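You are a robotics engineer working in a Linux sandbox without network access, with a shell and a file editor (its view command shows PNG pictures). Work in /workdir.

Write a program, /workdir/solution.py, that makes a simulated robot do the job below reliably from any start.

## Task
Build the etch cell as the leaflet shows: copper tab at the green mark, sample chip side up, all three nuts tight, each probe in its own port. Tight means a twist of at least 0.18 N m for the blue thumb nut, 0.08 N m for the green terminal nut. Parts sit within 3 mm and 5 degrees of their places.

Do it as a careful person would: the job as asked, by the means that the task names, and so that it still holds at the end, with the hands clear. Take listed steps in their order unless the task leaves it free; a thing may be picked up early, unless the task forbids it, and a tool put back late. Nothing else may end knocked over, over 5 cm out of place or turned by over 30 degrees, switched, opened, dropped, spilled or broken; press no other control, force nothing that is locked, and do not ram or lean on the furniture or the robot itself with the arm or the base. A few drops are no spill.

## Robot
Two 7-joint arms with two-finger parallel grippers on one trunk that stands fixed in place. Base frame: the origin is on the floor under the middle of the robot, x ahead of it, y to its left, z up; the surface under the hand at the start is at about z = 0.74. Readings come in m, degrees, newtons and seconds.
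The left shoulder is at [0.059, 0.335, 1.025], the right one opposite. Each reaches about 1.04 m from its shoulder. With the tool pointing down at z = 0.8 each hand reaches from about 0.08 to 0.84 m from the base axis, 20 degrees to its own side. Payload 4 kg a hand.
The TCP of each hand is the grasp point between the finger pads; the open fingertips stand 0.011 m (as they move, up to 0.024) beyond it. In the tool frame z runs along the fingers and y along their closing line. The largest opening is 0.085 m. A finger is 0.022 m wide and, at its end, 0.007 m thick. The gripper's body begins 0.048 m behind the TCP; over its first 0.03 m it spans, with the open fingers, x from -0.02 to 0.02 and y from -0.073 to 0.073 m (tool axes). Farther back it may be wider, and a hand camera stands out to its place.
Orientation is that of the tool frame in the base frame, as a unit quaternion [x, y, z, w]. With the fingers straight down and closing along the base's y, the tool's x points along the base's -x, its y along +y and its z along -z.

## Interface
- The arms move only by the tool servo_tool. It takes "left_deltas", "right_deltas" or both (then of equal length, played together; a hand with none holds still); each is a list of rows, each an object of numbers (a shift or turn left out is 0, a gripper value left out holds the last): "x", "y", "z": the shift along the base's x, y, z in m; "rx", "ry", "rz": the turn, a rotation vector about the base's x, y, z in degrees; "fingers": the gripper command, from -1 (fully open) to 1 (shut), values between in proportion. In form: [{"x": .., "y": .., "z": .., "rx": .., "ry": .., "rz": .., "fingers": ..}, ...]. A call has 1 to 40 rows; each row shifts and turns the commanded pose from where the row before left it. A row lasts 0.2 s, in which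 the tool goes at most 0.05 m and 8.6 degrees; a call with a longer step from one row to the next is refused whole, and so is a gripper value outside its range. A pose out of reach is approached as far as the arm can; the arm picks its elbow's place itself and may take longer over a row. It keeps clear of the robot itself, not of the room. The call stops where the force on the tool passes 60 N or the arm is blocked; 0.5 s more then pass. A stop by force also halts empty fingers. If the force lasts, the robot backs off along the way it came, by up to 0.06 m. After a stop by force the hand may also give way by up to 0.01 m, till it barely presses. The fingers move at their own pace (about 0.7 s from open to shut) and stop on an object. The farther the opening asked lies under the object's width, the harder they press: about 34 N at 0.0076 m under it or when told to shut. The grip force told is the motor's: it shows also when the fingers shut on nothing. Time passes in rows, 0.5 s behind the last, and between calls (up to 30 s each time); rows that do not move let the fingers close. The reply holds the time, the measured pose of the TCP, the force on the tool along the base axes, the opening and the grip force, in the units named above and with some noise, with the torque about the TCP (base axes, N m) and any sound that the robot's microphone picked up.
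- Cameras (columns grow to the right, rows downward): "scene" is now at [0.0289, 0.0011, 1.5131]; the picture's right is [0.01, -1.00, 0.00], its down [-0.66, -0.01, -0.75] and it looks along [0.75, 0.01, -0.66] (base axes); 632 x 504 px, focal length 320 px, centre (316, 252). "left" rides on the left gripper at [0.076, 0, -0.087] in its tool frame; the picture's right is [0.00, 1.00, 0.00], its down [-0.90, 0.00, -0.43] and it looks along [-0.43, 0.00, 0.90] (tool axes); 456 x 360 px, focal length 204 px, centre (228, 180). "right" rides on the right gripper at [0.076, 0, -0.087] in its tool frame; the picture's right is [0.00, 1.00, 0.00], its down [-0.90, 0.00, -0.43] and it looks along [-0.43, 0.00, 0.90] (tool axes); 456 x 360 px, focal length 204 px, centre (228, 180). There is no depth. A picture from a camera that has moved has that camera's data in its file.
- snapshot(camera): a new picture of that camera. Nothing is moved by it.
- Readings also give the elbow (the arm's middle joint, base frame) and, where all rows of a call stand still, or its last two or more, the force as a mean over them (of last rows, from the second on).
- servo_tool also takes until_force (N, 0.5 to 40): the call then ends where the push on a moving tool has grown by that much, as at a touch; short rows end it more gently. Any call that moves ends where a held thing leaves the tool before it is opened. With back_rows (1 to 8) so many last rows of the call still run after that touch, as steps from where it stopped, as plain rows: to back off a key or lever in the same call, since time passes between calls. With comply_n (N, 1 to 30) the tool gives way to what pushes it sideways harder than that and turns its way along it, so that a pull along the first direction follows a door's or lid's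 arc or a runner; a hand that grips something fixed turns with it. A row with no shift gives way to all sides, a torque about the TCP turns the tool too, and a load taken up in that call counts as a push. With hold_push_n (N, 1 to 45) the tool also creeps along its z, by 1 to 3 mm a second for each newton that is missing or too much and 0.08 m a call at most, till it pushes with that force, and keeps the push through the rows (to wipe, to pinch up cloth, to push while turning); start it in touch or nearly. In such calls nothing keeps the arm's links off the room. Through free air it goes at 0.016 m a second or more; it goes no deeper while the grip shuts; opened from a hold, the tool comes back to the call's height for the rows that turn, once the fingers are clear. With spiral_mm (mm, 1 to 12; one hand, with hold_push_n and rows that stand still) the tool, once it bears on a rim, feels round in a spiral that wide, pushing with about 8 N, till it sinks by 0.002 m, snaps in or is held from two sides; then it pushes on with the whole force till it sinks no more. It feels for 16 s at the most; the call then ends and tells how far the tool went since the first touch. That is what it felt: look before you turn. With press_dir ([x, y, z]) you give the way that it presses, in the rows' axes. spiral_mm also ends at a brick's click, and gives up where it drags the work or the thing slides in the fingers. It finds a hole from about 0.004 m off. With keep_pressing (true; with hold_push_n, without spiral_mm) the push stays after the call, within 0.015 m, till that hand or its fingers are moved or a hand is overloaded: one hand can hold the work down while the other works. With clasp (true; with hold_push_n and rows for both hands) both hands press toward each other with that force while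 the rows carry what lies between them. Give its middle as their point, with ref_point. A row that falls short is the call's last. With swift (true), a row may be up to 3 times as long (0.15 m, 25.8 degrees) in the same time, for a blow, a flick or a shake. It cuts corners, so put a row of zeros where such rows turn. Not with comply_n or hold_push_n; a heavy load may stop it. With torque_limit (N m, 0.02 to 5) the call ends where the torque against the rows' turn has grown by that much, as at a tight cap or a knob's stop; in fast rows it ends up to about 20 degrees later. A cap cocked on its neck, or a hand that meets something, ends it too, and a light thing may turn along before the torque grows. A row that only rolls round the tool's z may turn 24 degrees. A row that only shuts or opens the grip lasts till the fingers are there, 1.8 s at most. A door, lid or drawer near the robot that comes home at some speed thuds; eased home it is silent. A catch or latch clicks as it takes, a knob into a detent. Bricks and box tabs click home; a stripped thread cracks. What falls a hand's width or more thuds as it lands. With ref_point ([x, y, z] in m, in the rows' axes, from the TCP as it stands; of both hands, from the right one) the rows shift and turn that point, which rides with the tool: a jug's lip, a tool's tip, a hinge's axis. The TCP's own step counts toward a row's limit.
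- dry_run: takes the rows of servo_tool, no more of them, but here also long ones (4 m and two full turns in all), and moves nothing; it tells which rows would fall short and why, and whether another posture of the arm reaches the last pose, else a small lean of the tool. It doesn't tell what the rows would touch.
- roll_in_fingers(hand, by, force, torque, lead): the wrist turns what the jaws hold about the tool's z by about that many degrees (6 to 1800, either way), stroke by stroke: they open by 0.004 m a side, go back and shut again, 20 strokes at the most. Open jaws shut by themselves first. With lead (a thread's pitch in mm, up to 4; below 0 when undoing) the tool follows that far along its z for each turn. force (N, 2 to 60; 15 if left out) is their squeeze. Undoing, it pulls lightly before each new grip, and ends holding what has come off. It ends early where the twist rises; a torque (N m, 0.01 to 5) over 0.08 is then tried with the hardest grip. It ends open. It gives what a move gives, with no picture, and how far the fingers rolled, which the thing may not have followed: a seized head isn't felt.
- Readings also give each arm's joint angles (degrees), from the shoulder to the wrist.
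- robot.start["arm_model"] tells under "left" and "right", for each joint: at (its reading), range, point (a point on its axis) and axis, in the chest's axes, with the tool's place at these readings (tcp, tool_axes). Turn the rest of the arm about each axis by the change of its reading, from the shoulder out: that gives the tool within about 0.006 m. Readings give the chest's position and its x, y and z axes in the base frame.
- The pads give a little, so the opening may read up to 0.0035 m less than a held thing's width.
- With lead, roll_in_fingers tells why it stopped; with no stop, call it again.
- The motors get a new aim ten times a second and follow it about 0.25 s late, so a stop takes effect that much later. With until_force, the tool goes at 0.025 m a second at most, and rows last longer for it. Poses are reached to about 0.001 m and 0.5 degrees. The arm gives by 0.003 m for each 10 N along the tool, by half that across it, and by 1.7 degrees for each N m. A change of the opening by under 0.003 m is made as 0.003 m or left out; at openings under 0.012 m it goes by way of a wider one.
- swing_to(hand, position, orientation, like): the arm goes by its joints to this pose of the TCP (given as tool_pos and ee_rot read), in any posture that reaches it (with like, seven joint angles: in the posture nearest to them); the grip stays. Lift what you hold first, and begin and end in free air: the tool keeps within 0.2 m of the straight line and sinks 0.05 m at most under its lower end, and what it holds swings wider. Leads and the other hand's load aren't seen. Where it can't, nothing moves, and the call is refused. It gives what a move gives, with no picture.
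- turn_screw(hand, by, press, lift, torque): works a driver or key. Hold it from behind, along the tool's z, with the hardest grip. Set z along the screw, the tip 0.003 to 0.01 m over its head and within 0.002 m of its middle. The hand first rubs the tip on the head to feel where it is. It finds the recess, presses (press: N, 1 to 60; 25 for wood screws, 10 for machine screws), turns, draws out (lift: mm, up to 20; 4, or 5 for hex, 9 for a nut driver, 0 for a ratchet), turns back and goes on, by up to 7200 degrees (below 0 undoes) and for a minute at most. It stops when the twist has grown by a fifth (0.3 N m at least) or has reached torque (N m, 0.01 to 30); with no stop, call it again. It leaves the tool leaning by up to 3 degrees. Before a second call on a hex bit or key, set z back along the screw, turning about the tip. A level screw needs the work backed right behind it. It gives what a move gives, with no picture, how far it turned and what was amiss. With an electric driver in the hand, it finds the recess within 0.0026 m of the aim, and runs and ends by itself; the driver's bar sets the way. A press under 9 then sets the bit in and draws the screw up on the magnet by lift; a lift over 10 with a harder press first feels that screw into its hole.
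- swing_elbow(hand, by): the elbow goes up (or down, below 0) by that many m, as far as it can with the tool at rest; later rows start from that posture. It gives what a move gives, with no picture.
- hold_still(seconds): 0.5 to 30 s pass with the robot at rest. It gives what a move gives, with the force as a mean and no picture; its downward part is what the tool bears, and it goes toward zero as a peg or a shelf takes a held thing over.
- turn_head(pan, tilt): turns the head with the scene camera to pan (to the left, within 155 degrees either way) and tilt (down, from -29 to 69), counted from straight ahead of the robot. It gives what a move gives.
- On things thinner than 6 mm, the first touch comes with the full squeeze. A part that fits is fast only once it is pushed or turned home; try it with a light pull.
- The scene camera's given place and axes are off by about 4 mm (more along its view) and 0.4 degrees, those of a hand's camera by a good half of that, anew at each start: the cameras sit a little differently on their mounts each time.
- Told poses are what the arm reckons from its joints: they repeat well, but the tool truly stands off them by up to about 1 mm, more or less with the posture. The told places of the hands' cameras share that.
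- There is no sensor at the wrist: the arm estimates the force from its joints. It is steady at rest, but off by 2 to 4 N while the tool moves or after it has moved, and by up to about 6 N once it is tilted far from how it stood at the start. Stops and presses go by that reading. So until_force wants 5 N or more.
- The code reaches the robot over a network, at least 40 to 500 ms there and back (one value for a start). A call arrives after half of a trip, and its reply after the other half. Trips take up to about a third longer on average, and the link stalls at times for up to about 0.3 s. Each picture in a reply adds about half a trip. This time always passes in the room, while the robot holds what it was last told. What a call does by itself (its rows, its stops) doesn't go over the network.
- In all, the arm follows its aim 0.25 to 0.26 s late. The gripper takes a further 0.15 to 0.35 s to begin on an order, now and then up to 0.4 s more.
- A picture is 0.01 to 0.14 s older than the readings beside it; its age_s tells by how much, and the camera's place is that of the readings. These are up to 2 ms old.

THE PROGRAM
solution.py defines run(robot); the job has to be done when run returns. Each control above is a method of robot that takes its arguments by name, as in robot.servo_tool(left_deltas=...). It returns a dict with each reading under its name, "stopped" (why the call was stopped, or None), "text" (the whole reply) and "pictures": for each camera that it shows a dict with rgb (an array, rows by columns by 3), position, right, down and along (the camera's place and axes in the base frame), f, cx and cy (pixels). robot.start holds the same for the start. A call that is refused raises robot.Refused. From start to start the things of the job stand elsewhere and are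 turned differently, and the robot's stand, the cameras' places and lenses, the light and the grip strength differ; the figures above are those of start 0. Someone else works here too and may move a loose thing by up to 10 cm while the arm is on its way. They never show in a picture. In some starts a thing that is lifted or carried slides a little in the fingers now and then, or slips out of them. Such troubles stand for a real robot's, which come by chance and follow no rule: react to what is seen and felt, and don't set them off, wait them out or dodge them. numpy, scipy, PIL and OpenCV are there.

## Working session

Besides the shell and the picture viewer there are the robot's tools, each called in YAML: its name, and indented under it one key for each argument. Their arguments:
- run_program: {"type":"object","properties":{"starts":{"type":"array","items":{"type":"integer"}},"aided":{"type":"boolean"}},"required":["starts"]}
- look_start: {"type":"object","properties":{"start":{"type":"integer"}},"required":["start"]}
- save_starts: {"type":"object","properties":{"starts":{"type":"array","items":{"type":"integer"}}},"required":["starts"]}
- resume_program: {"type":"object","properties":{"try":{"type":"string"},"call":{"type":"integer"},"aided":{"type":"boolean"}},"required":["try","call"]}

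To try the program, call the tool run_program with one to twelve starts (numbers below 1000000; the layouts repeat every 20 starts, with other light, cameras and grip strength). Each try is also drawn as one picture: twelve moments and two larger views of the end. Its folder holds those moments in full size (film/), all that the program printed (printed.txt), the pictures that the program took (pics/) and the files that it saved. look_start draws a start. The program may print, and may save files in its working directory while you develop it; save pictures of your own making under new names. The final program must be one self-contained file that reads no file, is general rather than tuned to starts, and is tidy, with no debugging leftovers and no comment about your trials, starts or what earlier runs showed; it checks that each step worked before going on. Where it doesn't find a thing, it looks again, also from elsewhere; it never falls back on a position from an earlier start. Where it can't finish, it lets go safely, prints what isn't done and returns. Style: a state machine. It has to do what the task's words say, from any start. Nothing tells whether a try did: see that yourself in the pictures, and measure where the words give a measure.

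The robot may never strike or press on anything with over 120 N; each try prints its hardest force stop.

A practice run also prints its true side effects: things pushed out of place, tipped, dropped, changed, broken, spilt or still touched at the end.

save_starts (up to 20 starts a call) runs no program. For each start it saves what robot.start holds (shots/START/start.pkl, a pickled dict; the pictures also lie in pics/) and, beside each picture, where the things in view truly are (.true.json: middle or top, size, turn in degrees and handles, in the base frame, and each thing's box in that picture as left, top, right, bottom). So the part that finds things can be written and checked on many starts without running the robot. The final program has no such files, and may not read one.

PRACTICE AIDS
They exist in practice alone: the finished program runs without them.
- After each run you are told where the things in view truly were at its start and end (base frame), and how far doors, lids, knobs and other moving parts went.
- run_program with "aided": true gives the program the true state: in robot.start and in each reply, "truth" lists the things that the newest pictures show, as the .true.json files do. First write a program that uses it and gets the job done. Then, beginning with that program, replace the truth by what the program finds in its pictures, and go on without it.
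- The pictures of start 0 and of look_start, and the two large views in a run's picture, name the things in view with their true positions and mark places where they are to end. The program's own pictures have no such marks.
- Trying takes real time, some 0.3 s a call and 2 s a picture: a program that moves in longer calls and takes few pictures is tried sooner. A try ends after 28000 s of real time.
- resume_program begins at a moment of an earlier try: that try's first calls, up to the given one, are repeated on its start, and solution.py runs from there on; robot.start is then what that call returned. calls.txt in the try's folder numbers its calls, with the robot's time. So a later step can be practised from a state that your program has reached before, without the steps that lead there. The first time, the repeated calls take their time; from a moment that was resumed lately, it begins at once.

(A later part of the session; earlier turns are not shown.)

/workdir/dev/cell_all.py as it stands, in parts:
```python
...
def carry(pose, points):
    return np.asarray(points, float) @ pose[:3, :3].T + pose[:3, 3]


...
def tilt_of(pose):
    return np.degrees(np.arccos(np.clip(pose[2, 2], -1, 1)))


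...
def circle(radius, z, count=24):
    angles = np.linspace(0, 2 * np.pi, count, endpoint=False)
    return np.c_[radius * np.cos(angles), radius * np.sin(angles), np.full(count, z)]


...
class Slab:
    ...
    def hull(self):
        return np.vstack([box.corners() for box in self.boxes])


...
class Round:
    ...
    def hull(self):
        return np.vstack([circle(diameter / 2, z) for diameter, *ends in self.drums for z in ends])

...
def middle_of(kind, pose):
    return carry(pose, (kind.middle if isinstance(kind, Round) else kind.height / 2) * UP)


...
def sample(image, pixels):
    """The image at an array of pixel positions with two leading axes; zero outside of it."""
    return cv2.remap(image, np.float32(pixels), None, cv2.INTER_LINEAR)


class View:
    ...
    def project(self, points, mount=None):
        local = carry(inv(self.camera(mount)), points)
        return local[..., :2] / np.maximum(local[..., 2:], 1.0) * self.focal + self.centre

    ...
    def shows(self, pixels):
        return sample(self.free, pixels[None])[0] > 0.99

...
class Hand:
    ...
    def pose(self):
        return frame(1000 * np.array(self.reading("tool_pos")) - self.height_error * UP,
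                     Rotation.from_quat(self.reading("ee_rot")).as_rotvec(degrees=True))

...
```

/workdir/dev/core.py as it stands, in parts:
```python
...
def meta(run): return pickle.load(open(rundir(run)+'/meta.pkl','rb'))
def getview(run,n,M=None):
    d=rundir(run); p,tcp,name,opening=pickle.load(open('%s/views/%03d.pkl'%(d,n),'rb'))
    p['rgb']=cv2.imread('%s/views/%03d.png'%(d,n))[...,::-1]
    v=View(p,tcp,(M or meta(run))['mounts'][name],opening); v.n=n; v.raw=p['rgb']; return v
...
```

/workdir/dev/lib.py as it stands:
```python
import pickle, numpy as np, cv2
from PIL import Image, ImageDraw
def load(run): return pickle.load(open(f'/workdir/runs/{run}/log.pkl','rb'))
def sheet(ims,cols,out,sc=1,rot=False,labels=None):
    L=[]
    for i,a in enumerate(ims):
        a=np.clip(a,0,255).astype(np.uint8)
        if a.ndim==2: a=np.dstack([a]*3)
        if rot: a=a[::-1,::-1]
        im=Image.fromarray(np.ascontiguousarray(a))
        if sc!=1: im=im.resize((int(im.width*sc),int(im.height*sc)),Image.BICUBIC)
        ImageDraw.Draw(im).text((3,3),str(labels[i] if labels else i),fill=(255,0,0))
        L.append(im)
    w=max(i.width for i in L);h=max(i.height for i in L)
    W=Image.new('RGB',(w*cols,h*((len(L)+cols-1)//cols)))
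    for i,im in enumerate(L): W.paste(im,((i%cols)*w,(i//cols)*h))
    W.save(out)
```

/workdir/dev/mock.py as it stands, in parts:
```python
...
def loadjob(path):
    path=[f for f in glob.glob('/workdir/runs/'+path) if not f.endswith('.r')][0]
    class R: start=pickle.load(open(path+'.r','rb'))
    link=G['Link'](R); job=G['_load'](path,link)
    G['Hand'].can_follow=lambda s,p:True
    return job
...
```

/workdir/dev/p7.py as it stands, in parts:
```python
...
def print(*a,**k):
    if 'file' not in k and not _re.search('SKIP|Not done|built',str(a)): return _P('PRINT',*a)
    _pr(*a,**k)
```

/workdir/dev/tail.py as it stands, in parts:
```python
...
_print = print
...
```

```bash
cd /workdir; sed -n 260,500p src/f_job.py; cat dev/tail.py dev/p7.py
```

```text
        world.find_all(views)
        self.outdated = False
        return State.NEXT_STEP

    def next_step(self):
        step = next((step for step in STEPS if step not in self.done), None)
        if step is None:
            return State.INSPECT
        self.step, seat = step, self.world.seat(step)
        loose = [thing for thing in self.world.parts if thing.kind is step.kind and thing not in self.done.values()]
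        self.thing = min(loose, key=lambda thing: np.inf if thing.pose is None else apart(thing.pose, seat))
        return State.LOCATE

    def locate(self):
        """Looks at the part from two sides, close by."""
        step, thing, world = self.step, self.thing, self.world
        if thing.pose is None:
            return State.SEARCH
        point, seat = middle_of(thing.kind, thing.pose), world.seat(step)
        self.use(min(self.hands, key=lambda hand: (max(norm((point - hand.shoulder)[:2]), 690), norm(seat[:3, 3] - hand.shoulder))))
        self.look_at(point, 125 if isinstance(thing.kind, Slab) else 100)
        if apart(thing.pose, seat) < 25:
            self.sight_cell(self.views[-1])
            if step.thread and world.sight_on_stud(step, thing, self.views):
                return State.TIGHTEN
            if not step.thread and self.seated(step, thing, self.views):
                return State.NEXT_STEP
        thing.seated = False
        fit = world.fit(thing, thing.pose, self.views)
        if not believed(thing.kind, fit):
            world.refuted.append(replace(thing))
            return State.SEARCH
        thing.pose = fit.pose
        if step.thread and norm((middle_of(thing.kind, thing.pose) - world.seat(step)[:3, 3])[:2]) < 10:
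            return State.TIGHTEN        # so near to the stud, it can only be on it
        return State.CHOOSE

    def search(self):
        """Looks for the part in the newest pictures, then all over the table."""
        print(f"{self.step.kind.name}: looking for it")
        self.count_detour()
        if self.views and self.world.find(self.thing, self.views):
            return State.LOCATE
        views = []
        self.sweeps += 1
        for hand in sorted(self.hands, key=lambda hand: hand is not self.hand):
            views += self.sweep(hand)
            if self.world.find(self.thing, views):
                return State.LOCATE
        raise Trouble("it is nowhere to be seen")

    def choose(self):
        self.plan, self.to_seat = self.plan_move()
        self.thing.pose = self.plan.start
        self.use(self.plan.hand)
        return State.PICK

    def pick(self):
        hand, thing, kind, grip = self.hand, self.thing, self.thing.kind, self.plan.grip
        hand.set_fingers(kind.width + 2 * self.plan.gap)
        self.sight_before_pick(self.look_from(raised(thing.pose @ grip, 32)))
        goal = thing.pose @ grip
        if not (hand.feel(raised(goal, 5), 4) and hand.feel(goal, 1.5)) and hand.pose[2, 3] > goal[2, 3] + 1.5:
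            raise Trouble("the fingers met something on the way down")
        hand.set_fingers(0)
        if not hand.holds(kind.width):
            raise Trouble("the fingers did not get hold of it")
        # The fingers centre the part and turn it square to their pads.
        off = inv(goal) @ hand.pose
        self.held = inv(grip @ frame((off[0, 3], 0, off[2, 3]), (0, turn_between(np.eye(4), off)[1], 0)))
        hand.move(raised(hand.pose, LIFT), step=14)
        self.measure_held(hand.look(), doubt=1.5)
        self.misses = 0
        return State.ALIGN if self.to_seat else State.SET_DOWN

    def set_down(self):
        self.measure_held(self.look_from(raised(self.plan.goal, 25) @ inv(self.held)))
        if not self.lower(self.plan.goal):
            raise Trouble("something is in the way where it was to be set down")
        self.release()
        self.count_detour()
        return State.LOCATE

    def lower(self, place):
        """Lowers the held part to a place; returns whether it all but got there."""
        goal = place @ inv(self.held)
        if self.hand.feel(raised(goal, 5), 3):
            self.hand.feel(goal, 1)
        elif self.thing.kind in PROBES and tilt_of(place) < 8:
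            self.hand.spiral()
        return self.hand.pose[2, 3] < goal[2, 3] + 6

    def align(self):
        """Brings the part just over its guide, measuring both in the same pictures."""
        hand, step = self.hand, self.step
        goal = self.over_seat(step.entry + 8)
        view = self.look_from(at_height(goal, max(goal[2, 3], self.clear_height())))
        self.measure_held(view)
        self.sight_cell(view)
        self.world.sight_host(step, view, self.carried(view))
        for height in (6, 4.5, 3, 2):
            if not hand.feel(self.over_seat(step.entry + height), 4):
                return self.missed()
            view = hand.look()
            self.check_hold()
            self.world.sight_cell(view, self.carried(view), doubt=0.5)      # from this near, its ends may not show
            self.world.sight_host(step, view, self.carried(view))
            points = carry(self.held, step.kind.hull())
            errors = carry(view.tool, points) - carry(self.over_seat(step.entry + height), points)
            if norm(errors[:, :2], axis=1).max() < step.play:
                break
        return State.INSERT

    def insert(self):
        """Feeds the part onto its guide, looks whether it has caught on it, and lowers it to its seat."""
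        hand, step = self.hand, self.step
        end = step.thread.length if step.thread else step.drop
        first = max(step.entry - 7, end)
        hand.feel(self.over_seat(first), 1.2)
        if step.kind in PROBES and self.height_over_seat() > first + 2:
            hand.spiral()
            if self.height_over_seat() > 2:
                return self.missed()
            self.release()
            return State.CHECK
        if self.caught():
            return self.missed(again=isinstance(step.kind, Slab))
        if self.height_over_seat() > first + 2:
            return self.missed()
        if first < end + 4 or hand.feel(self.over_seat(end + 3), 3, force=9):
            hand.feel(self.over_seat(end - 2 * bool(step.thread)), 1)
        if self.height_over_seat() > end + 2:
            return self.missed()
        if step.thread:
            return State.TIGHTEN
        self.release()
        return State.CHECK

    def tighten(self):
        """Screws the nut down till the twist is reached, and again till it turns no further."""
        if self.held is None:
            self.reach_round_nut()
        hand, thing, thread = self.hand, self.thing, self.step.thread
        thing.pose, thing.seated, self.held = hand.pose @ self.held, True, None
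        lowest = raised(hand.pose, (self.world.seat(self.step) - thing.pose)[2, 3])
        back, forth = (self.roll_room(lowest, way) for way in (1, -1))
        cramped, back, forth = back + forth < 360, min(back, 55), min(forth, 55)
        start = turned(hand.pose, cramped * back * UP, lowest[:3, 3])
        turned_by, free, tight = 0.0, cramped, False
        while turned_by < 360 * (thread.length / thread.pitch + 2.5):
            here = at_height(start, max(start[2, 3] - thread.pitch * turned_by / 360, lowest[2, 3]))
            # Beside the cell's body the hand has room for short strokes only.
            if free and hand.stroke(here, back + forth, thing.kind.width, thread):
                turned_by += back + forth
                continue
            hand.set_fingers(thing.kind.width + 2 * FINGER_GAP)
            hand.move(here)
            was_tight, (rolled, tight) = tight, hand.screw(back + forth if cramped else 720, thread)
            turned_by += max(rolled, 20)
            if was_tight and tight and rolled < 60:     # the pads may ride over a corner of the knob before they bite
                self.release()
                return State.CHECK
            free = cramped and not tight
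        raise Trouble("it does not get tight")

    def roll_room(self, tool, way):
        """How far the hand, with the nut in its seat, can roll one way (1 is counterclockwise); 180 if all round."""
        things, width = self.world.things(but=self.thing), self.thing.kind.width
        return next((angle - 1 for angle in range(1, 181)
                     if hand_room(things, turned(tool, way * angle * UP, tool[:3, 3]), width) < 1.5), 180)

    def reach_round_nut(self):
        """Brings the open fingers round a nut that is already on its stud."""
        thing, seat = self.thing, self.world.seat(self.step)
        thing.pose = raised(seat, np.clip((middle_of(thing.kind, thing.pose) - middle_of(thing.kind, seat))[2], 0, self.step.thread.length))
        plans = plan_moves(thing, self.seat_target(), self.hands, self.world.things(but=thing))
        self.plan = next(plans, None)
        if self.plan is None:
            raise Trouble("no way was found to take it")
        self.use(self.plan.hand)
        self.hand.set_fingers(thing.kind.width + 2 * FINGER_GAP)
        goal = at_height(self.plan.goal, thing.pose[2, 3]) @ self.plan.grip
        self.sight_cell(self.look_from(at_height(goal, self.clear_height())))
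        if not self.hand.feel(at_height(self.world.seat(self.step, like=self.plan.goal), thing.pose[2, 3]) @ self.plan.grip, 3):
            raise Trouble("the fingers met something on the way down")
        self.held = inv(self.plan.grip)

    def check(self):
        """Looks whether the part is in its seat."""
        self.look_at(middle_of(self.step.kind, self.world.seat(self.step)), 100)
        self.world.sight_cell(self.views[-1])
        self.world.sight_host(self.step, self.views[-1], [])
        if not self.seated(self.step, self.thing, self.views):
            raise Trouble("it is not seen in its seat")
        return State.NEXT_STEP

    def inspect(self):
        """Looks over the finished cell; a lid or a probe that is no longer in its seat is put there again."""
        self.look_at(self.world.seat(STEPS[-1])[:3, 3] + 50 * UP, 100)
        self.sight_cell(self.views[-1])
        for step, thing in list(self.done.items()):
            if step.kind in (LID, *PROBES) and not self.seated(step, thing, self.views):
                thing.seated = False
                del self.done[step]
                raise Trouble(f"the {step.kind.name} is no longer in its seat")
        return State.FINISH

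    def empty_hand(self):
        """Puts back what the hand holds where it was taken from, and gets the hand clear."""
        hand = self.hand
        if self.held is not None and hand.holds(self.thing.kind.width):
            hand.travel(raised(self.plan.start @ inv(self.held), LIFT), self.clear_height(), step=28.0)
            self.lower(self.plan.start)
        elif self.held is not None:
            self.thing.pose, self.held = at_height(hand.pose @ self.held, TABLE_Z + TRAY_FLOOR), None
        if self.thing is not None and hand.pose[2, 3] < self.clear_height() - 3 or self.held is not None:
            self.release()
        self.rise()

    def recover(self):
        """Starts the step afresh; after repeated trouble, with a new look at the whole table."""
        self.empty_hand()
        return State.SURVEY if self.outdated or self.troubles[self.step] % 3 == 0 else State.NEXT_STEP

    def finish(self):
        """Leaves the hands empty and clear, and tells what isn't done."""
        for action in (self.empty_hand, *(hand.park for hand in self.hands)):
            try:
                action()
            except Trouble as trouble:
                print(f"While getting clear: {trouble}")
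        missing = [step.kind.name for step in STEPS if step not in self.done]
        print(f"Not done: {', '.join(missing)}." if missing else "The etch cell is built.")
        return State.DONE


def run(robot):
    Job(robot).run()


# ======================================= DEV ONLY ============================================
import os as _os, pickle as _pk, json as _js, time as _tm, traceback as _tb, sys as _sys, io as _io
_CFG = _js.load(open('/workdir/dev/cfg.json'))
_LOG = None
_N = [0]; _LAST = ['left']
def _P(*a):
    print(*a, file=_LOG, flush=True)
def _ps(T):
    return 'None' if T is None else '[%.1f %.1f %.1f y%.1f t%.1f]' % (*T[:3, 3], yaw_of(T), tilt_of(T))
def _d(a, b):
    d = inv(a) @ b
    return '(%.2f %.2f %.2f | %.1f %.1f %.1f)' % (*d[:3, 3], *turn_between(np.eye(4), d))
_print = print
def print(*a, **k):
    if 'file' in k: return _print(*a, **k)
    _P('PRINT', *a)
    _print('#%d' % _N[0], *a)

_call = Link.call
def _logged_call(self, control, **kw):
    t = _tm.time()
    try:
        r = _call(self, control, **kw)
    except Trouble as e:
        _P('  REFUSED', control, e); raise
    if control != 'dry_run' or _CFG.get('count_dry', True): _N[0] += 1
    h = kw.get('hand') or kw.get('camera') or ('left' if 'left_deltas' in kw else 'right')
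    R = self.readings
    if control == 'snapshot':
        p = dict(r['pictures'][h]); cv2.imwrite('views/%03d.png' % _N[0], p.pop('rgb')[..., ::-1])
        _pk.dump((p, 1000 * np.array(R[h + '_tool_pos']) - _HE.get(h, 0) * UP, h, 1000 * R[h + '_opening']), open('views/%03d.pkl' % _N[0], 'wb'))
    elif control == 'hold_still' and kw['seconds'] == 0.5:
        h = _LAST[0]; _P('  #%d hold %s F %s' % (_N[0], np.round(np.array(R[h + '_tool_pos']) * 1000, 1).tolist(), R.get(h + '_mean force')))
    elif control == 'dry_run':
        _P('  #%d dry %s' % (_N[0], r['text'][:200]))
    else:
        rows = kw.get(h + '_deltas', []); _LAST[0] = h
        extra = {k: v for k, v in kw.items() if 'deltas' not in k and k not in ('hand', 'position', 'orientation', 'like')}
        _P('  #%d t%.0f %s %s n%d %s pos %s F %s open %.1f gf %.0f j %s %s' % (_N[0], R['time_s'], control[:5], h[0], len(rows), extra or '', np.round(np.array(R[h + '_tool_pos']) * 1000, 1).tolist(), R[h + '_contact_force'], 1000 * R[h + '_opening'], R[h + '_grasp_force'], [int(v) for v in R[h + '_joint angles']], 'STOP ' + r['stopped'][:110] if r['stopped'] else '') + (' yaw %.0f tq %s' % (yaw_of(frame(turn=Rotation.from_quat(R[h + '_ee_rot']).as_rotvec(degrees=True)) @ DOWN), R[h + '_wrist_torque'][2]) if 'torque_limit' in kw or control == 'roll_in_fingers' else ''))
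        known = ('time_s', 'left', 'right', 'chest', 'head', 'stopped')
        rest = [l for l in r['text'].split('\n') if not l.startswith(known)]
        if rest: _P('     ', ' | '.join(rest)[:400])
    return r
Link.call = _logged_call

_look = Hand.look
def _logged_look(self):
    _HE[self.name] = self.height_error
    v = _look(self); v.n = _N[0]; v.opening = self.opening
    _META[v.n] = (self.name, v.opening)
    return v
Hand.look = _logged_look
_META = {}; _FITS = []; _HE = {}
_DEPTH = [0]
def _wrap_fit(f, name):
    def g(kind, guess, views, *a, **k):
        _DEPTH[0] += 1
        try: fit = f(kind, guess, views, *a, **k)
        finally: _DEPTH[0] -= 1
        if not _DEPTH[0]:
            ns = [v.n for v in views]
            G = guess if np.ndim(guess) == 2 else centred_at(kind, guess)
            _P('    %s %s %s q%.2f %s d%s' % (name, kind.name, ns, fit.quality, _ps(fit.pose), _d(G, fit.pose)))
            _FITS.append((name, kind.name, ns, G, fit.pose, fit.quality))
        return fit
    return g
fit_edges = _wrap_fit(fit_edges, 'edge'); fit_round = _wrap_fit(fit_round, 'round'); fit_any_way_up = _wrap_fit(fit_any_way_up, 'any'); fit_patch = _wrap_fit(fit_patch, 'patch')
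_cal = calibrate
def calibrate(views, base):
    f = _cal(views, base); _P('    calibrate', np.round(views[0].mount, 2), _ps(f.pose), 'q%.2f' % f.quality); return f

if _CFG.get('troubles'): MOST_TROUBLES = _CFG['troubles']
if _CFG.get('lenient'):
    _check = Job.check
    def _lenient(self):
        try: return _check(self)
        except Trouble as e:
            if 'not seen in its seat' not in str(e): raise
            print('LENIENT', self.step.kind.name, e)
            self.thing.pose, self.thing.seated = self.world.seat(self.step), True; self.done[self.step] = self.thing
            return State.NEXT_STEP
    Job.check = _lenient
_KINDS = {k.name: k for k in [BASE, PLATE_TRAY, CELL_TRAY, LEAFLET] + [s.kind for s in STEPS]}
class _Pickler(_pk.Pickler):
    def persistent_id(self, o):
        if isinstance(o, (Slab, Round)): return ('kind', o.name)
        if isinstance(o, Step): return ('step', STEPS.index(o))
        if isinstance(o, State): return ('state', o.name)
        if isinstance(o, Link): return ('link',)
        if isinstance(o, type) and o in (Job, Hand, World, Thing, Plan, Target): return ('cls', o.__name__)
        if isinstance(o, View): return ('view', o.n, o.mount)
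def _save(job, name):
    with open(name, 'wb') as f: _Pickler(f).dump(job)
def _view(folder, n, mount):
    p, tcp, name, opening = _pk.load(open('%s/views/%03d.pkl' % (folder, n), 'rb'))
    p['rgb'] = cv2.imread('%s/views/%03d.png' % (folder, n))[..., ::-1]
    v = View(p, tcp, mount, opening); v.n = n
    return v
def _load(name, link):
    class U(_pk.Unpickler):
        def persistent_load(self, i):
            if i[0] == 'view':
                try: return _view(_os.path.dirname(_os.path.dirname(name)), i[1], i[2])
                except Exception: return None
            return {'kind': lambda: _KINDS[i[1]], 'step': lambda: STEPS[i[1]], 'state': lambda: State[i[1]], 'link': lambda: link, 'cls': lambda: globals()[i[1]]}[i[0]]()
    job = U(open(name, 'rb')).load()
    job.views = [v for v in job.views if v is not None]
    return job

def run(robot):
    global _LOG
    _LOG = open('log.txt', 'w'); _os.makedirs('states', exist_ok=True); _os.makedirs('views', exist_ok=True)
    t0 = _tm.time(); _prev = None
    if _CFG.get('resume'):
        link = Link(robot); job = _load(_CFG['resume'], link)
        link.readings = {**_pk.load(open(_CFG['resume'] + '.r', 'rb')), **link.readings}
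        _N[0] = int(_os.path.basename(_CFG['resume']).split('_')[0])
    else:
        job = Job(robot)
    if _CFG.get('patch'): globals()['job'] = job; exec(open(_CFG['patch']).read(), globals())
    try:
        while job.state is not State.DONE:
            name = 'states/%04d_%s' % (_N[0], job.state.name)
            _save(job, name); _pk.dump({k: v for k, v in job.link.readings.items() if k not in ('pictures', 'truth')}, open(name + '.r', 'wb'))
            _pk.dump(dict(meta=_META, fits=_FITS, mounts={h.name: h.mount for h in job.hands}), open('meta.pkl', 'wb'))
            _P('== %s %s call %d real %.0f' % (job.state.name, job.step.kind.name, _N[0], _tm.time() - t0))
            if job.state is State.PICK:
                p = job.plan; _P('    plan', p.hand.name, 'seat' if job.to_seat else 'spot', 'grip', _d(np.eye(4) @ DOWN, p.grip), 'take', _ps(p.start @ p.grip @ DOWN), 'leave', _ps(p.goal @ p.grip @ DOWN))
            if job.state is State.NEXT_STEP and _prev is State.SURVEY:
                for t in job.world.things(): _P('    found', t.kind.name, _ps(t.pose))
                miss = [t.kind.name for t in job.world.parts if t.pose is None]
                if miss: _print('not found in survey', miss)
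            if _CFG.get('stop') and job.state.name == _CFG['stop'][0] and len(job.done) >= _CFG['stop'][1]: break
            _prev = job.state; job.state = job.advance()
    except Exception:
        _P(_tb.format_exc()); _print(_tb.format_exc()[-700:])
    _pk.dump(dict(meta=_META, fits=_FITS, mounts={h.name: h.mount for h in job.hands}), open('meta.pkl', 'wb'))
    _print('steps done', len(job.done), 'calls', _N[0], 'real %.0f' % (_tm.time() - t0), 'cpu %.0f' % _tm.process_time(), 'MB', __import__('resource').getrusage(0).ru_maxrss // 1024)
# lets parts go while they are carried, to exercise the recovery
import re as _re
_S=int(_re.search(r'start(\d+)',_os.getcwd())[1]); _rng=np.random.default_rng(_S); _drops=Counter(); _plan=[None]
_pick=Job.pick
def _p(self):
    k=self.thing.kind; n=_drops[self.step]
    p=(0.0 if isinstance(k,Slab) and k is not LID and _S%2 else 0.85) if n==0 else 0.3 if n==1 and k in PROBES else 0
    _plan[0]=('lift' if _rng.random()<.2 else 'carry') if _rng.random()<p else None
    return _pick(self)
Job.pick=_p
_follow=Hand.follow
def _f(self,route,**o):
    if _plan[0] and job.held is not None and not o and (job.state is State.PICK)==(_plan[0]=='lift'):
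        rows=rows_between(route)[:40]; k=int(_rng.integers(2,max(3,len(rows)-1))); _plan[0]=None; _drops[job.step]+=1
        rows=rows[:k+3]; rows[k].update(fingers_row(job.thing.kind.width+12)); self.aim=None; self.parked=False
        self.link.call('servo_tool',**{self.name+'_deltas':rows}); self.set_fingers(0)
        _P('DROP',job.thing.kind.name,_ps(self.pose@job.held)); return 'DEV drop'
    return _follow(self,route,**o)
Hand.follow=_f
def _t(self):
    if self.held is not None: self.release()
    self.rise(); self.thing.seated=True; self.done[self.step]=self.thing; return State.NEXT_STEP
Job.tighten=_t
_fin=Job.finish
def _fi(self):
    if len(self.done)<len(STEPS) and (isinstance(self.step.kind,Round)) and self.step not in self.done:
        print('SKIP',self.step.kind.name)
        try: self.empty_hand()
        except Trouble: pass
        self.done[self.step]=self.thing; return State.NEXT_STEP if len(self.done)<len(STEPS) else _fin(self)
    return _fin(self)
Job.finish=_fi
Job.inspect=lambda self: State.FINISH
_c2=Link.call
def _c3(self,control,**kw):
    r=_c2(self,control,**kw)
    if control=='snapshot' and 'truth' in r: _pk.dump(r['truth'],open('views/%03d.tru'%_N[0],'wb'))
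    return r
Link.call=_c3
_pr=print
def print(*a,**k):
    if 'file' not in k and not _re.search('SKIP|Not done|built',str(a)): return _P('PRINT',*a)
    _pr(*a,**k)
```

```bash
cd /workdir/dev; cat drops.py | head -40; python3 drops.py 024 probe | cut -c1-230
```

```text
# drops.py BATCH [kindword] : one line per drop
import sys,glob,re,pickle,os
AB={'LOCATE':'L','SEARCH':'?','CHOOSE':'','PICK':'P','SET_DOWN':'D','ALIGN':'A','INSERT':'I','TIGHTEN':'T','CHECK':'C','RECOVER':'','NEXT_STEP':'','SURVEY':'S','FINISH':'F','INSPECT':''}
TR={'no way':'noway','nowhere':'nowhere','nearer':'near','no longer where':'moved','met something':'met','get hold':'nohold','sit in the':'sit','not go in':'noin','not seen in its':'unseen','in the way':'way','DEV drop':'DROP','left the tool':'SLIP','did not get where':'short','no longer in the':'SLIP','base is not':'base','refused':'refused'}
out=[]
for r in sorted(glob.glob('/workdir/runs/%s_*'%sys.argv[1])):
    cur=None; n=0
    for l in open(r+'/log.txt'):
        m=re.match(r'== (\w+) (.*) call (\d+)',l)
        if m: n=int(m[3])
        if l.startswith('DROP') and (cur is None):
            cur=dict(run=r[-3:],kind=l[5:l.index('[')].strip(),at=[int(float(v)) for v in l[l.index('[')+1:].split()[:3]],seq='',n=n,ok=True,last=''); out.append(cur); continue
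        if cur is None: continue
        if m:
            if m[1]=='NEXT_STEP' and cur['last'] in ('CHECK','TIGHTEN','LOCATE','FINISH') or m[1]=='INSPECT': cur=None; continue
            cur['seq']+=AB[m[1]]; cur['last']=m[1]
            if m[1]=='FINISH': cur['ok']=False
        elif l.startswith('PRINT') and cur['seq']:
            cur['seq']+=next(('[%s]'%v for k,v in TR.items() if k in l),'' if re.search('looking|SKIP|Not done|built',l) else '[%s]'%l[-30:-1])
sel=[c for c in out if len(sys.argv)<3 or sys.argv[2] in c['kind']]
for c in sorted(sel,key=lambda c:(c['kind'].split()[-1],c['ok'],c['run'])):
    s=re.sub(r'((?:L\?){3,})',lambda m:'(L?)%d'%(len(m[1])//2),c['seq'])
    if not c['ok'] or '[' in s or len(s)>9: print('ok ' if c['ok'] else 'BAD',c['run'],c['n'],c['kind'][:9],c['at'],s[:150])
import collections; print(sorted(collections.Counter((c['kind'].split()[-1],c['ok']) for c in sel).items()))
BAD 120 751 yellow pr [760, -269, 860] L?LPD[DROP]L?L?[nowhere]S(L?)3[near]L?[nowhere]F
BAD 120 976 black pro [749, -328, 861] LP[nohold]LP[nohold]SLP[nohold]LP[nohold]F
BAD 121 1056 black pro [755, -339, 891] LP[nohold]L?LPA[base]SLP[nohold]L?LP[nohold]F
BAD 121 1205 blue prob [761, -229, 794] LPA[DROP]L?[nowhere]SL?[nowhere]L?[nowhere]F
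BAD 125 1019 black pro [683, -151, 892] L?L?LP[nohold]LP[nohold]SL?L?[nowhere]L?[nowhere]F
BAD 125 1349 red probe [679, -82, 892] L?LPDLPA[base]SL?LPA[base][SLIP]SL?LPDLPA[DROP]F
BAD 127 745 yellow pr [740, -181, 861] L?LPA[DROP]L?L[noway]SL?L[noway]L[noway]F
BAD 127 862 black pro [661, -6, 860] L?[nowhere]L?[nowhere]SL?[nowhere]L?[nowhere]F
BAD 127 1033 blue prob [663, 23, 860] L?LP[met]LP[met]SL?[nowhere]L?LP[met]F
BAD 131 831 yellow pr [642, -59, 861] L?L[noway]L[noway]SL?L[noway]L[noway]F
BAD 131 934 black pro [668, -106, 862] L?LP[nohold]LP[nohold]SLP[nohold]LP[moved]F
BAD 131 1058 blue prob [643, -12, 861] L?LPA[DROP]L?L?[nowhere]SL?[nowhere]L?L[noway]F
BAD 133 822 yellow pr [727, -268, 861] L?LP[nohold]LPA[DROP]SL?LP[nohold]LP[SLIP]F
BAD 133 974 black pro [660, -158, 860] L?L[noway]L[noway]SL?L[noway]L[noway]F
BAD 137 864 black pro [761, -260, 802] LPA[DROP](L?)4LPAIAIAIAI[noin]SLP[nohold]L?LP[met]F
BAD 137 1121 blue prob [763, -128, 890] L?L[noway]L[noway]SL?L[noway]L[noway]F
ok  120 1096 blue prob [700, -123, 860] L?LPDLPAIC
ok  121 934 yellow pr [734, -211, 860] L?LPD[DROP]L?LPDLPAIC
ok  121 1377 red probe [761, -314, 892] LPAIAIAIAIC
ok  131 1230 red probe [702, -154, 860] L?LPDLPA[DROP]LPAIC
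ok  133 1081 blue prob [760, -276, 861] LPA[DROP]L?LPDLPAIC
[(('probe', False), 16), (('probe', True), 9)]
```

```bash
cd /workdir/dev; cat mock.py core.py land.py firstl.py t31.py ed.py
```

```text
import os,glob,sys,json,time
os.environ['OMP_NUM_THREADS']='1'
import __main__
src=''.join(open(f).read() for f in sorted(glob.glob('/workdir/src/*.py')))+open('/workdir/dev/tail.py').read()
open('/workdir/dev/cell_all.py','w').write(src)
G=__main__.__dict__
exec(compile(src,'/workdir/dev/cell_all.py','exec'),G)
G['_LOG']=open('/dev/null','w')
import pickle,numpy as np
np.set_printoptions(precision=2,suppress=True,linewidth=200)
def loadjob(path):
    path=[f for f in glob.glob('/workdir/runs/'+path) if not f.endswith('.r')][0]
    class R: start=pickle.load(open(path+'.r','rb'))
    link=G['Link'](R); job=G['_load'](path,link)
    G['Hand'].can_follow=lambda s,p:True
    return job
G['loadjob']=loadjob
import os,glob
os.environ['OMP_NUM_THREADS']='1'
exec(compile(''.join(open(f).read() for f in sorted(glob.glob('/workdir/src/*.py'))),'/workdir/dev/cell_all.py','exec'))
open('/workdir/dev/cell_all.py','w').write(''.join(open(f).read() for f in sorted(glob.glob('/workdir/src/*.py'))))
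import pickle,json,time
from lib import sheet,load
np.set_printoptions(precision=2,suppress=True,linewidth=200)
def overlay(view,items,sc=2):
    im=cv2.resize(view.rgb,None,fx=sc,fy=sc,interpolation=cv2.INTER_CUBIC).clip(0,255).astype(np.uint8).copy()
    for kind,pose in items:
        if pose is None: continue
        P=edge_samples(kind)[0] if isinstance(kind,Slab) else kind.hull()
        for u in (view.project(carry(pose,P))+.5)*sc-.5:
            if 0<=u[0]<im.shape[1]-1 and 0<=u[1]<im.shape[0]-1: im[int(round(u[1])),int(round(u[0]))]=(255,0,255)
    return im
def ps(T): return 'None' if T is None else '[%.1f %.1f %.1f yaw %.1f tilt %.1f]'%(*T[:3,3],yaw_of(T),tilt_of(T))

import sys
def rundir(n): return sorted(glob.glob('/workdir/runs/%03d_*'%n))[0] if isinstance(n,int) else glob.glob('/workdir/runs/'+n+'*')[0]
def meta(run): return pickle.load(open(rundir(run)+'/meta.pkl','rb'))
def getview(run,n,M=None):
    d=rundir(run); p,tcp,name,opening=pickle.load(open('%s/views/%03d.pkl'%(d,n),'rb'))
    p['rgb']=cv2.imread('%s/views/%03d.png'%(d,n))[...,::-1]
    v=View(p,tcp,(M or meta(run))['mounts'][name],opening); v.n=n; v.raw=p['rgb']; return v
KINDS={k.name:k for k in [BASE,PLATE_TRAY,CELL_TRAY,LEAFLET]+[s.kind for s in STEPS]}
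# land.py BATCH cols half scale start:n:word ... : crop round the true place of the thing (word in its true name), with the last fit drawn
from core import *
B=sys.argv[1]; half=int(sys.argv[3]); sc=float(sys.argv[4]); ims=[]; lab=[]
TN={'yellow':'yellow probe','heat':'black probe','reference':'blue probe','counter':'red probe','thumb':'blue thumb nut','terminal':'green terminal nut','ring':'orange ring','lid':'grey lid','body':'white cell body','seal':'black seal plate','chip':'purple chip sample','beige':'beige sample plate','copper':'copper plate'}
for a in sys.argv[5:]:
    p=a.split(':'); run='%s_start%s'%(B,p[0]); M=meta(run); n=min(k for k in M['meta'] if k>=int(p[1])); v=getview(run,n,M)
    T=[t for t in pickle.load(open(rundir(run)+'/views/%03d.tru'%n,'rb')) if p[2] in t['name']]
    fs=[f for f in M['fits'] if n in f[2] and f[1]==TN[p[2]]]; aim=carry(v.tool,(0,0,100))
    t=min(T,key=lambda t:norm((1000*np.array(t['centre'])-aim)[:2])) if T else None
    c=1000*np.array(t['centre']) if t else aim
    f=max(fs,key=lambda f:f[5]-norm(middle_of(KINDS[f[1]],f[4])-c)/60) if fs else None
    print(a,n,t and (t['centre'],t['yaw'],t['tilt']),f and '%s q%.2f mid %s axis %s'%(f[0],f[5],middle_of(KINDS[f[1]],f[4]).round(0),f[4][:3,2]))
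    v.rgb=np.float32(v.raw); im=overlay(v,[(KINDS[f[1]],f[4])] if f else [],sc)
    h=int(half*sc); im=cv2.copyMakeBorder(im,h,h,h,h,0); x,y=np.int32(np.clip(v.project(c),0,(455,359))*sc)
    ims.append(im[y:y+2*h,x:x+2*h]); lab.append('%s:%d'%(p[0],n))
sheet(ims,int(sys.argv[2]),'/workdir/pics/a.png',1,True,lab)
import sys,re
# firstl.py BATCH start:n:word ... -> args for land.py: the views of the LOCATE that led to the first CHOOSE after n (else first LOCATE)
out=[]
for a in sys.argv[2:]:
    s,n,w=a.split(':'); L=[(m[1],int(m[2])) for l in open('/workdir/runs/%s_start%s/log.txt'%(sys.argv[1],s)) if (m:=re.match(r'== (\w+) .* call (\d+)',l)) and int(m[2])>=int(n)]
    end=next((i for i,x in enumerate(L) if x[0] in('FINISH','CHECK')),len(L)); L=L[:end]
    c=next((x[1] for x in L if x[0]=='CHOOSE'),None) or next(x[1] for x in L if x[0]=='SEARCH')
    out+=['%s:%d:%s'%(s,c-3,w),'%s:%d:%s'%(s,c,w)]
print(*out)
# lying probes: where is there no way?
import mock,glob,sys,time,collections
rng=np.random.default_rng(int(sys.argv[1])); R=collections.Counter(); N=int(sys.argv[2])
files=[f for s in (60,62,66,67,71,73,74,77) for f in sorted(glob.glob('/workdir/runs/022_start%d/states/*_PICK'%s))[-4:]]
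for f in files[int(sys.argv[1])::2]:
  for rep in range(N):
    job=loadjob(f[14:]); th=job.thing; k=th.kind; W=job.world
    a,b=th.pose[:3,3],W.seat(job.step)[:3,3]; obs=W.things(but=th)
    for _ in range(300):
        p=a+(b-a)*rng.uniform(0,.9)+np.append(rng.normal(0,45,2),0); ok=False; way=rng.uniform(0,360)
        for z in (740,748,760):
            P=centred_at(k,(p[0],p[1],z+k.width/2),90,way); pts=np.vstack([k.hull(),np.outer(np.arange(0,75,5),UP)])
            Q=carry(P,pts)
            if room_among(obs,Q+[0,0,.6],np.zeros(len(Q)))>0:
                ok= z==740 or (room_among(obs,middle_of(k,P)[None]-[0,0,7.4],np.zeros(1))<=0); break
        if ok: break
    else: continue
    th.pose=P; t0=time.time(); res='NO'; ch=''
    for i in range(4):
        try: pl,seat=job.plan_move()
        except Trouble: break
        ch+=' %s%d/%d'%(pl.hand.name[0],tilt_of(pl.start@pl.grip@DOWN),tilt_of(pl.goal@pl.grip@DOWN))
        if seat: res='ok%d'%i; break
        th.pose=at_height(pl.goal,pl.goal[2,3]-(underside(k,pl.goal)-740)); job.hand=pl.hand
    R[res,z]+=1
    _print(res,f[-22:-5],k.name[:4],np.round(middle_of(k,P)),'head to %.0f'%way,ch,[o.kind.name for o in obs if room_among([o],carry(P,circle(9,56))+[0,0,3],np.zeros(24))<15],'%.0fs'%(time.time()-t0),flush=True)
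_print(sorted(R.items()))
def sub(p,a,b):
    p='/workdir/src/'+p; s=open(p).read(); assert s.count(a)==1,(p,s.count(a),a); open(p,'w').write(s.replace(a,b))
def span(p,a,b,new):
    p='/workdir/src/'+p; s=open(p).read(); assert s.count(a)==1,(p,s.count(a),a); i=s.index(a); j=s.index(b,i+1); open(p,'w').write(s[:i]+new+s[j:])
```

```bash
cd /workdir/dev; python3 land.py 024 6 60 2.2 $(python3 firstl.py 024 121:1205:reference 125:1019:heat 127:745:yellow 127:862:heat 131:831:yellow 131:1058:reference 133:822:yellow 133:974:heat 137:1121:reference) | cut -c1-200
```

```text
121:1221:reference 1221 ([0.762, -0.229, 0.787], -93.0, 0) patch q0.95 mid [ 762. -229.  806.] axis [0. 0. 1.]
121:1224:reference 1224 ([0.762, -0.229, 0.787], -93.0, 0) patch q0.95 mid [ 762. -229.  806.] axis [0. 0. 1.]
125:1039:heat 1039 ([0.7, -0.177, 0.757], 43.0, 81) round q0.47 mid [ 764. -361.  806.] axis [0. 0. 1.]
125:1042:heat 1042 ([0.7, -0.177, 0.757], 43.0, 81) round q0.47 mid [ 764. -361.  806.] axis [0. 0. 1.]
127:758:yellow 758 ([0.717, -0.204, 0.755], -145.0, 90) any q0.94 mid [ 706. -190.  756.] axis [-0.54  0.84 -0.03]
127:761:yellow 761 ([0.717, -0.204, 0.755], -145.0, 90) any q0.94 mid [ 706. -190.  756.] axis [-0.54  0.84 -0.03]
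127:868:heat 868 ([0.669, -0.03, 0.839], -65.0, 2) edge q0.00 mid [655.  15. 859.] axis [-0.01  0.03  1.  ]
127:871:heat 871 ([0.669, -0.03, 0.839], -65.0, 2) edge q0.00 mid [655.  15. 859.] axis [-0.01  0.03  1.  ]
131:857:yellow 857 ([0.803, -0.126, 0.747], 152.0, 90) any q0.93 mid [ 812. -108.  749.] axis [0.44 0.89 0.08]
131:860:yellow 860 ([0.803, -0.126, 0.747], 152.0, 90) any q0.93 mid [ 812. -108.  749.] axis [0.44 0.89 0.08]
131:1072:reference 1072 ([0.577, 0.108, 0.76], -142.0, 102) any q0.96 mid [577. 126. 757.] axis [ 0.04  1.   -0.09]
131:1075:reference 1075 ([0.577, 0.108, 0.76], -142.0, 102) any q0.96 mid [577. 126. 757.] axis [ 0.04  1.   -0.09]
133:835:yellow 835 ([0.719, -0.261, 0.755], -141.0, 90) any q0.95 mid [ 708. -246.  755.] axis [-0.6   0.8  -0.01]
133:838:yellow 838 ([0.719, -0.261, 0.755], -141.0, 90) any q0.95 mid [ 708. -246.  755.] axis [-0.6   0.8  -0.01]
133:987:heat 987 ([0.81, -0.079, 0.747], 4.0, 90) any q0.88 mid [809. -60. 748.] axis [-0.15  0.99  0.08]
133:990:heat 990 ([0.81, -0.079, 0.747], 4.0, 90) any q0.88 mid [809. -60. 748.] axis [-0.15  0.99  0.08]
137:1134:reference 1134 ([0.798, -0.152, 0.747], -174.0, 90) any q0.98 mid [ 799. -170.  749.] axis [ 0.07 -1.    0.03]
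137:1137:reference 1137 ([0.798, -0.152, 0.747], -174.0, 90) any q0.98 mid [ 799. -170.  749.] axis [ 0.07 -1.    0.03]
```

View /workdir/pics/a.png

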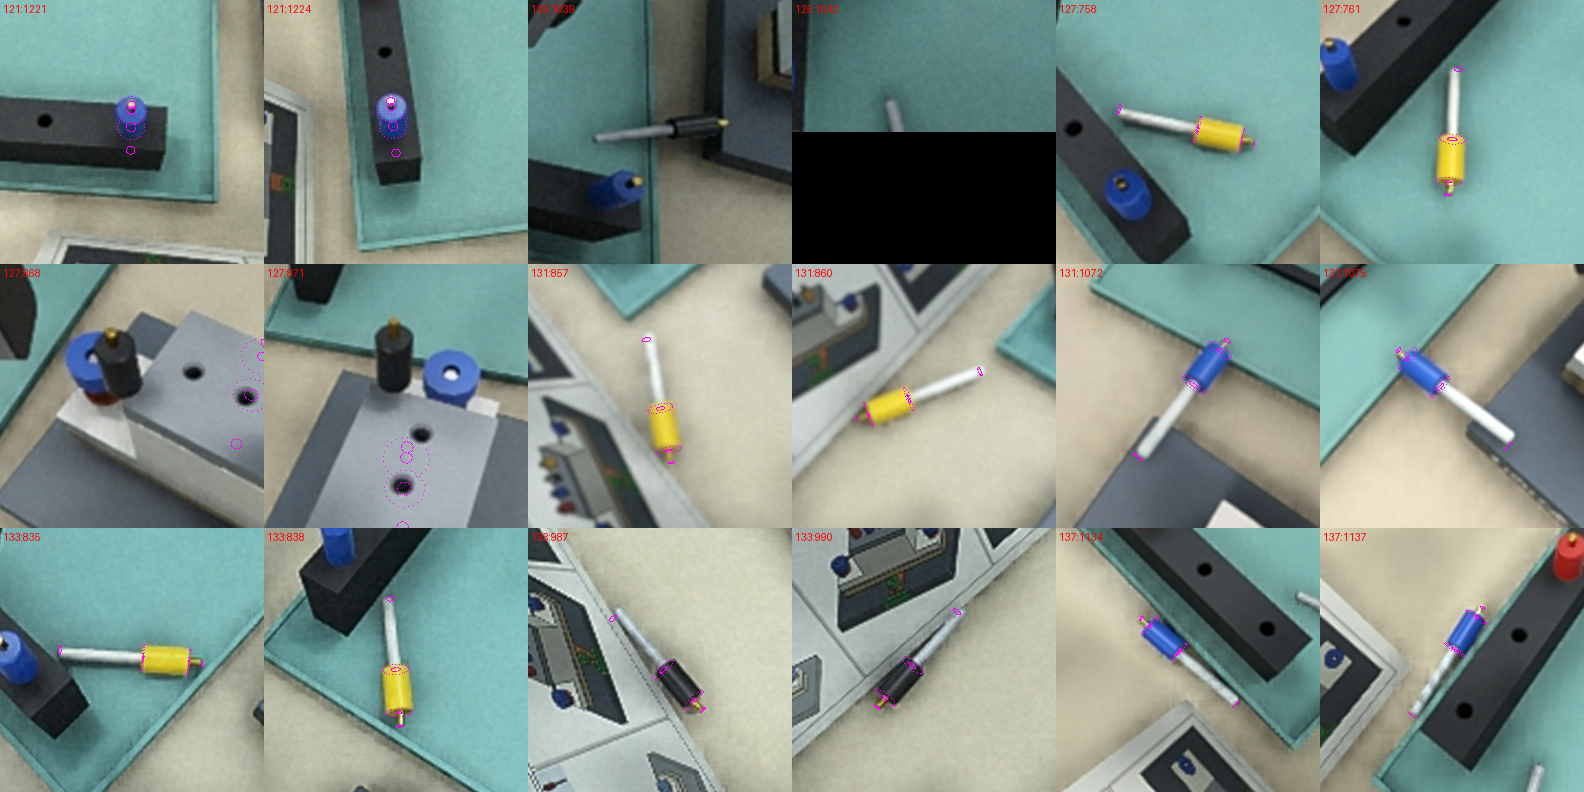

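```bash
cd /workdir/runs; for r in 01[5-9]_* 02[0-3]_*; do [ -f $r/log.txt ] || continue; awk -v r=$r '/^== /{st=$0; k=0} /^  #[0-9]+ t/{k++} /STOP.*(left the tool|held thing|slipped out)/{print r, substr(st,4,45), "move", k, $5, $6,$7,$8,$9,$10}' $r/log.txt; done | cut -c1-160 | head -40; cd ..; python3 - <<'E'
import json,glob,numpy as np
for s in sorted(glob.glob('shots/*'),key=lambda p:int(p.split('/')[-1]))[:20]:
    f=glob.glob(s+'/pics/*scene.true.json')
    T=json.load(open(f[0])); T=T if isinstance(T,list) else T.get('things',T)
    print(s,[(t['name'][:10],t.get('centre') or t.get('top'),t.get('yaw'),t.get('size')) for t in T if 'leaflet' in t['name'] or 'tray' in t['name']][-2:])
E
```

```text
020_start104 SET_DOWN green terminal nut call 79 real 249 move 1 n37 pos [686.0, 447.6, 867.9] F
020_start106 PICK blue thumb nut call 68 real 301 move 6 n7 pos [613.1, -521.5, 820.6] F
020_start106 SET_DOWN blue thumb nut call 97 real 380 move 1 n38 pos [490.6, -88.6, 872.2] F
021_start43 TIGHTEN green terminal nut call 514 real 2468 move 16 n4 {'torque_limit': 0.16} pos [598.9, -37.4,
021_start43 TIGHTEN green terminal nut call 514 real 2468 move 32 n4 {'torque_limit': 0.16} pos [598.6, -37.1,
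021_start43 TIGHTEN green terminal nut call 514 real 2468 move 108 n4 {'torque_limit': 0.16} pos [599.0, -37.3,
021_start45 ALIGN orange ring call 276 real 615 move 1 n26 pos [617.9, -101.3, 879.5] F
021_start45 TIGHTEN green terminal nut call 560 real 2525 move 8 n4 {'torque_limit': 0.16} pos [587.8, -18.2,
021_start45 TIGHTEN green terminal nut call 560 real 2525 move 13 n4 {'torque_limit': 0.16} pos [587.5, -18.0,
021_start45 TIGHTEN green terminal nut call 560 real 2525 move 18 n4 {'torque_limit': 0.16} pos [588.0, -17.9,
021_start45 TIGHTEN green terminal nut call 560 real 2525 move 35 n4 {'torque_limit': 0.16} pos [587.6, -17.9,
021_start45 TIGHTEN green terminal nut call 560 real 2525 move 42 n4 {'torque_limit': 0.16} pos [588.2, -18.0,
021_start45 TIGHTEN green terminal nut call 560 real 2525 move 70 n4 {'torque_limit': 0.16} pos [588.5, -18.2,
021_start45 TIGHTEN green terminal nut call 560 real 2525 move 96 n4 {'torque_limit': 0.16} pos [587.7, -18.0,
021_start45 TIGHTEN green terminal nut call 560 real 2525 move 103 n4 {'torque_limit': 0.16} pos [588.3, -18.3,
021_start45 TIGHTEN green terminal nut call 560 real 2525 move 110 n4 {'torque_limit': 0.16} pos [587.7, -18.0,
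021_start45 TIGHTEN green terminal nut call 560 real 2525 move 117 n4 {'torque_limit': 0.16} pos [587.8, -18.1,
021_start45 TIGHTEN green terminal nut call 560 real 2525 move 124 n4 {'torque_limit': 0.16} pos [588.1, -18.0,
021_start45 TIGHTEN green terminal nut call 560 real 2525 move 131 n4 {'torque_limit': 0.16} pos [587.8, -17.8,
021_start45 TIGHTEN green terminal nut call 560 real 2525 move 151 n4 {'torque_limit': 0.16} pos [588.0, -18.0,
021_start45 TIGHTEN green terminal nut call 560 real 2525 move 156 n4 {'torque_limit': 0.16} pos [588.1, -17.9,
021_start46 ALIGN beige sample plate call 141 real 426 move 1 n20 pos [672.5, 187.0, 885.2] F
021_start48 TIGHTEN green terminal nut call 566 real 2519 move 117 n4 {'torque_limit': 0.16} pos [583.6, -20.6,
021_start49 ALIGN beige sample plate call 111 real 339 move 1 n22 pos [665.1, 231.4, 882.3] F
021_start49 PICK white cell body call 248 real 574 move 6 n7 pos [685.3, -343.7, 858.5] F
021_start49 ALIGN orange ring call 354 real 778 move 1 n24 pos [663.7, -238.2, 881.0] F
021_start49 ALIGN green terminal nut call 531 real 2316 move 1 n26 pos [556.4, 95.3, 881.3] F
021_start49 TIGHTEN green terminal nut call 568 real 2417 move 82 n4 {'torque_limit': 0.16} pos [592.1, -69.8,
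021_start52 ALIGN black seal plate call 215 real 547 move 1 n20 pos [699.7, 84.6, 869.8] F
021_start57 PICK orange ring call 302 real 647 move 5 n1 pos [764.2, -293.2, 776.7] F
022_start76 TIGHTEN green terminal nut call 516 real 2409 move 150 n5 {'torque_limit': 0.16} pos [591.8, -34.4,
022_start79 PICK blue thumb nut call 477 real 2137 move 6 n7 pos [631.0, -122.4, 879.3] F
022_start79 PICK blue thumb nut call 500 real 2198 move 6 n7 pos [624.6, -125.2, 876.1] F
shots/0 []
shots/1 []
shots/2 []
shots/3 []
shots/4 []
shots/5 []
shots/6 []
shots/7 []
shots/8 []
shots/9 []
shots/10 []
shots/11 []
shots/12 []
shots/13 []
shots/14 []
shots/15 []
shots/16 []
shots/17 []
shots/18 []
shots/19 []
```

```bash
cd /workdir/dev; cat > t34.py <<'E'
from core import *
def pin(pose,views):
    out=[]
    for v in views:
        g=np.array(list(product(np.linspace(-2,2,5),np.linspace(-2,2,5),(70,72,74))))
        px=v.project(carry(pose,g)); s=v.shows(px)
        rgb=sample(v.rgb,px[None])[0][s]
        rim=sample(v.rgb,v.project(carry(pose,circle(5.5,67)))[None])[0]
        w=lambda c:c[...,0]-c[...,2]
        out.append(float(w(rgb).max()-np.median(w(rim))) if len(rgb) else 0)
    return out
for r in sorted(glob.glob('/workdir/runs/02[24]_*')):
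    run=r.split('/')[-1]; M=meta(run); seen=0
    for f in M['fits']:
        if f[0]=='round' and f[1]=='black probe' and f[5]>0.3 and len(f[2])==2 and tilt_of(f[4])<5:
            if not all(n in M['meta'] for n in f[2]): continue
            vs=[getview(run,n,M) for n in f[2]]
            print(run[-3:],f[2][0],'q%.2f'%f[5],np.round(pin(f[4],vs)).astype(int),end=' | '); seen+=1
            if seen>3: break
    print()
E
python3 t34.py
```

```text
t60 755 q0.47 [94 33] | 
t62 739 q0.46 [110  45] | 
t66 876 q0.46 [114  45] | 
t67 38 q0.51 [84 42] | t67 791 q0.50 [93 45] | 
t71 743 q0.46 [111  55] | 
t72 874 q0.47 [108  44] | 
t73 758 q0.46 [103  47] | 
t74 766 q0.48 [97 50] | 
t75 771 q0.48 [100  43] | 
t76 766 q0.51 [105  42] | 
t77 773 q0.48 [99 73] | 
t79 538 q0.59 [93 73] | 
120 962 q0.45 [119  44] | 120 982 q0.36 [2 0] | 120 1000 q0.35 [1 2] | 120 1046 q0.44 [3 0] | 
121 593 q0.55 [104  89] | 121 1042 q0.46 [102  47] | 121 1062 q0.43 [2 2] | 121 1083 q0.30 [2 5] | 
122 438 q0.46 [57 47] | 
123 846 q0.59 [82 80] | 
125 424 q0.58 [75 58] | 125 1005 q0.53 [76 22] | 125 1025 q0.58 [2 9] | 125 1032 q0.51 [1 1] | 
127 38 q0.46 [91 34] | 127 819 q0.59 [126  95] | 127 848 q0.48 [117  67] | 127 960 q0.33 [1 5] | 
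128 409 q0.54 [86 74] | 
131 544 q0.56 [96 78] | 131 895 q0.47 [38 30] | 131 920 q0.48 [96 46] | 131 940 q0.46 [ 2 17] | 
133 899 q0.43 [49 43] | 133 960 q0.48 [117  43] | 133 1025 q0.51 [3 2] | 133 1029 q0.32 [5 1] | 

136 685 q0.53 [93 86] | 136 947 q0.57 [94 69] | 
137 539 q0.63 [124  68] | 137 860 q0.46 [100  63] | 137 880 q0.47 [108  39] | 137 900 q0.40 [ 1 32] | 
```

```bash
cd /workdir/dev; cat > t35.py <<'E'
import mock,glob
for s,n in ((131,831),(133,974),(137,1121),(127,745),(131,1058),(133,0),(123,0),(134,0),(121,0)):
    L=open('/workdir/runs/024_start%d/log.txt'%s).read().split('\n'); last=None; out=[]
    for l in L:
        if l.startswith('== CHOOSE'): last=int(l.split('call')[1].split()[0])
        if l.startswith('PRINT') and 'no way' in l and last>=n: out.append(last)
    seen=set()
    for c in out:
        job=loadjob('024_start%d/states/%04d_CHOOSE'%(s,c)); th=job.thing; k=th.kind
        if k in seen: continue
        seen.add(k); W=job.world; T=W.cell_tray.pose
        H=carry(inv(T)@th.pose,k.hull())
        _print(s,c,k.name,middle_of(k,th.pose).round(),'axis',th.pose[:3,2],'tray frame y max %.0f x %.0f'%(H[:,1].max(),H[:,0].mean()),'base frame',carry(inv(W.base.pose),middle_of(k,th.pose)).round())
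E
python3 t35.py | sort -u
```

```text
121 565 blue thumb nut [ 535. -381.  759.] axis [0.67 0.66 0.34] tray frame y max -92 x 88 base frame [ 351. -135.   20.]
123 379 orange ring [666.  25. 796.] axis [0. 0. 1.] tray frame y max 37 x -319 base frame [-62.  11.  56.]
127 789 yellow probe [817. -21. 747.] axis [ 0.16 -0.99 -0.  ] tray frame y max 186 x -230 base frame [ 28. 163.   7.]
131 1211 blue probe [729.  54. 747.] axis [-0.44  0.9  -0.  ] tray frame y max 116 x -343 base frame [-80.  86.   7.]
131 860 yellow probe [ 812. -108.  747.] axis [0.44 0.9  0.  ] tray frame y max 184 x -181 base frame [ 81. 171.   7.]
133 351 orange ring [ 591. -103.  766.] axis [0. 0. 1.] tray frame y max -39 x -243 base frame [ 29. -38.  26.]
133 990 black probe [809. -60. 747.] axis [-0.15  0.99 -0.  ] tray frame y max 179 x -279 base frame [-29. 176.   7.]
134 296 black seal plate [686. -44. 763.] axis [ 0. -0.  1.] tray frame y max 73 x -301 base frame [-25.  50.  23.]
137 1137 blue probe [ 799. -170.  747.] axis [ 0.07 -1.   -0.  ] tray frame y max 166 x -32 base frame [254. 117.   7.]
```

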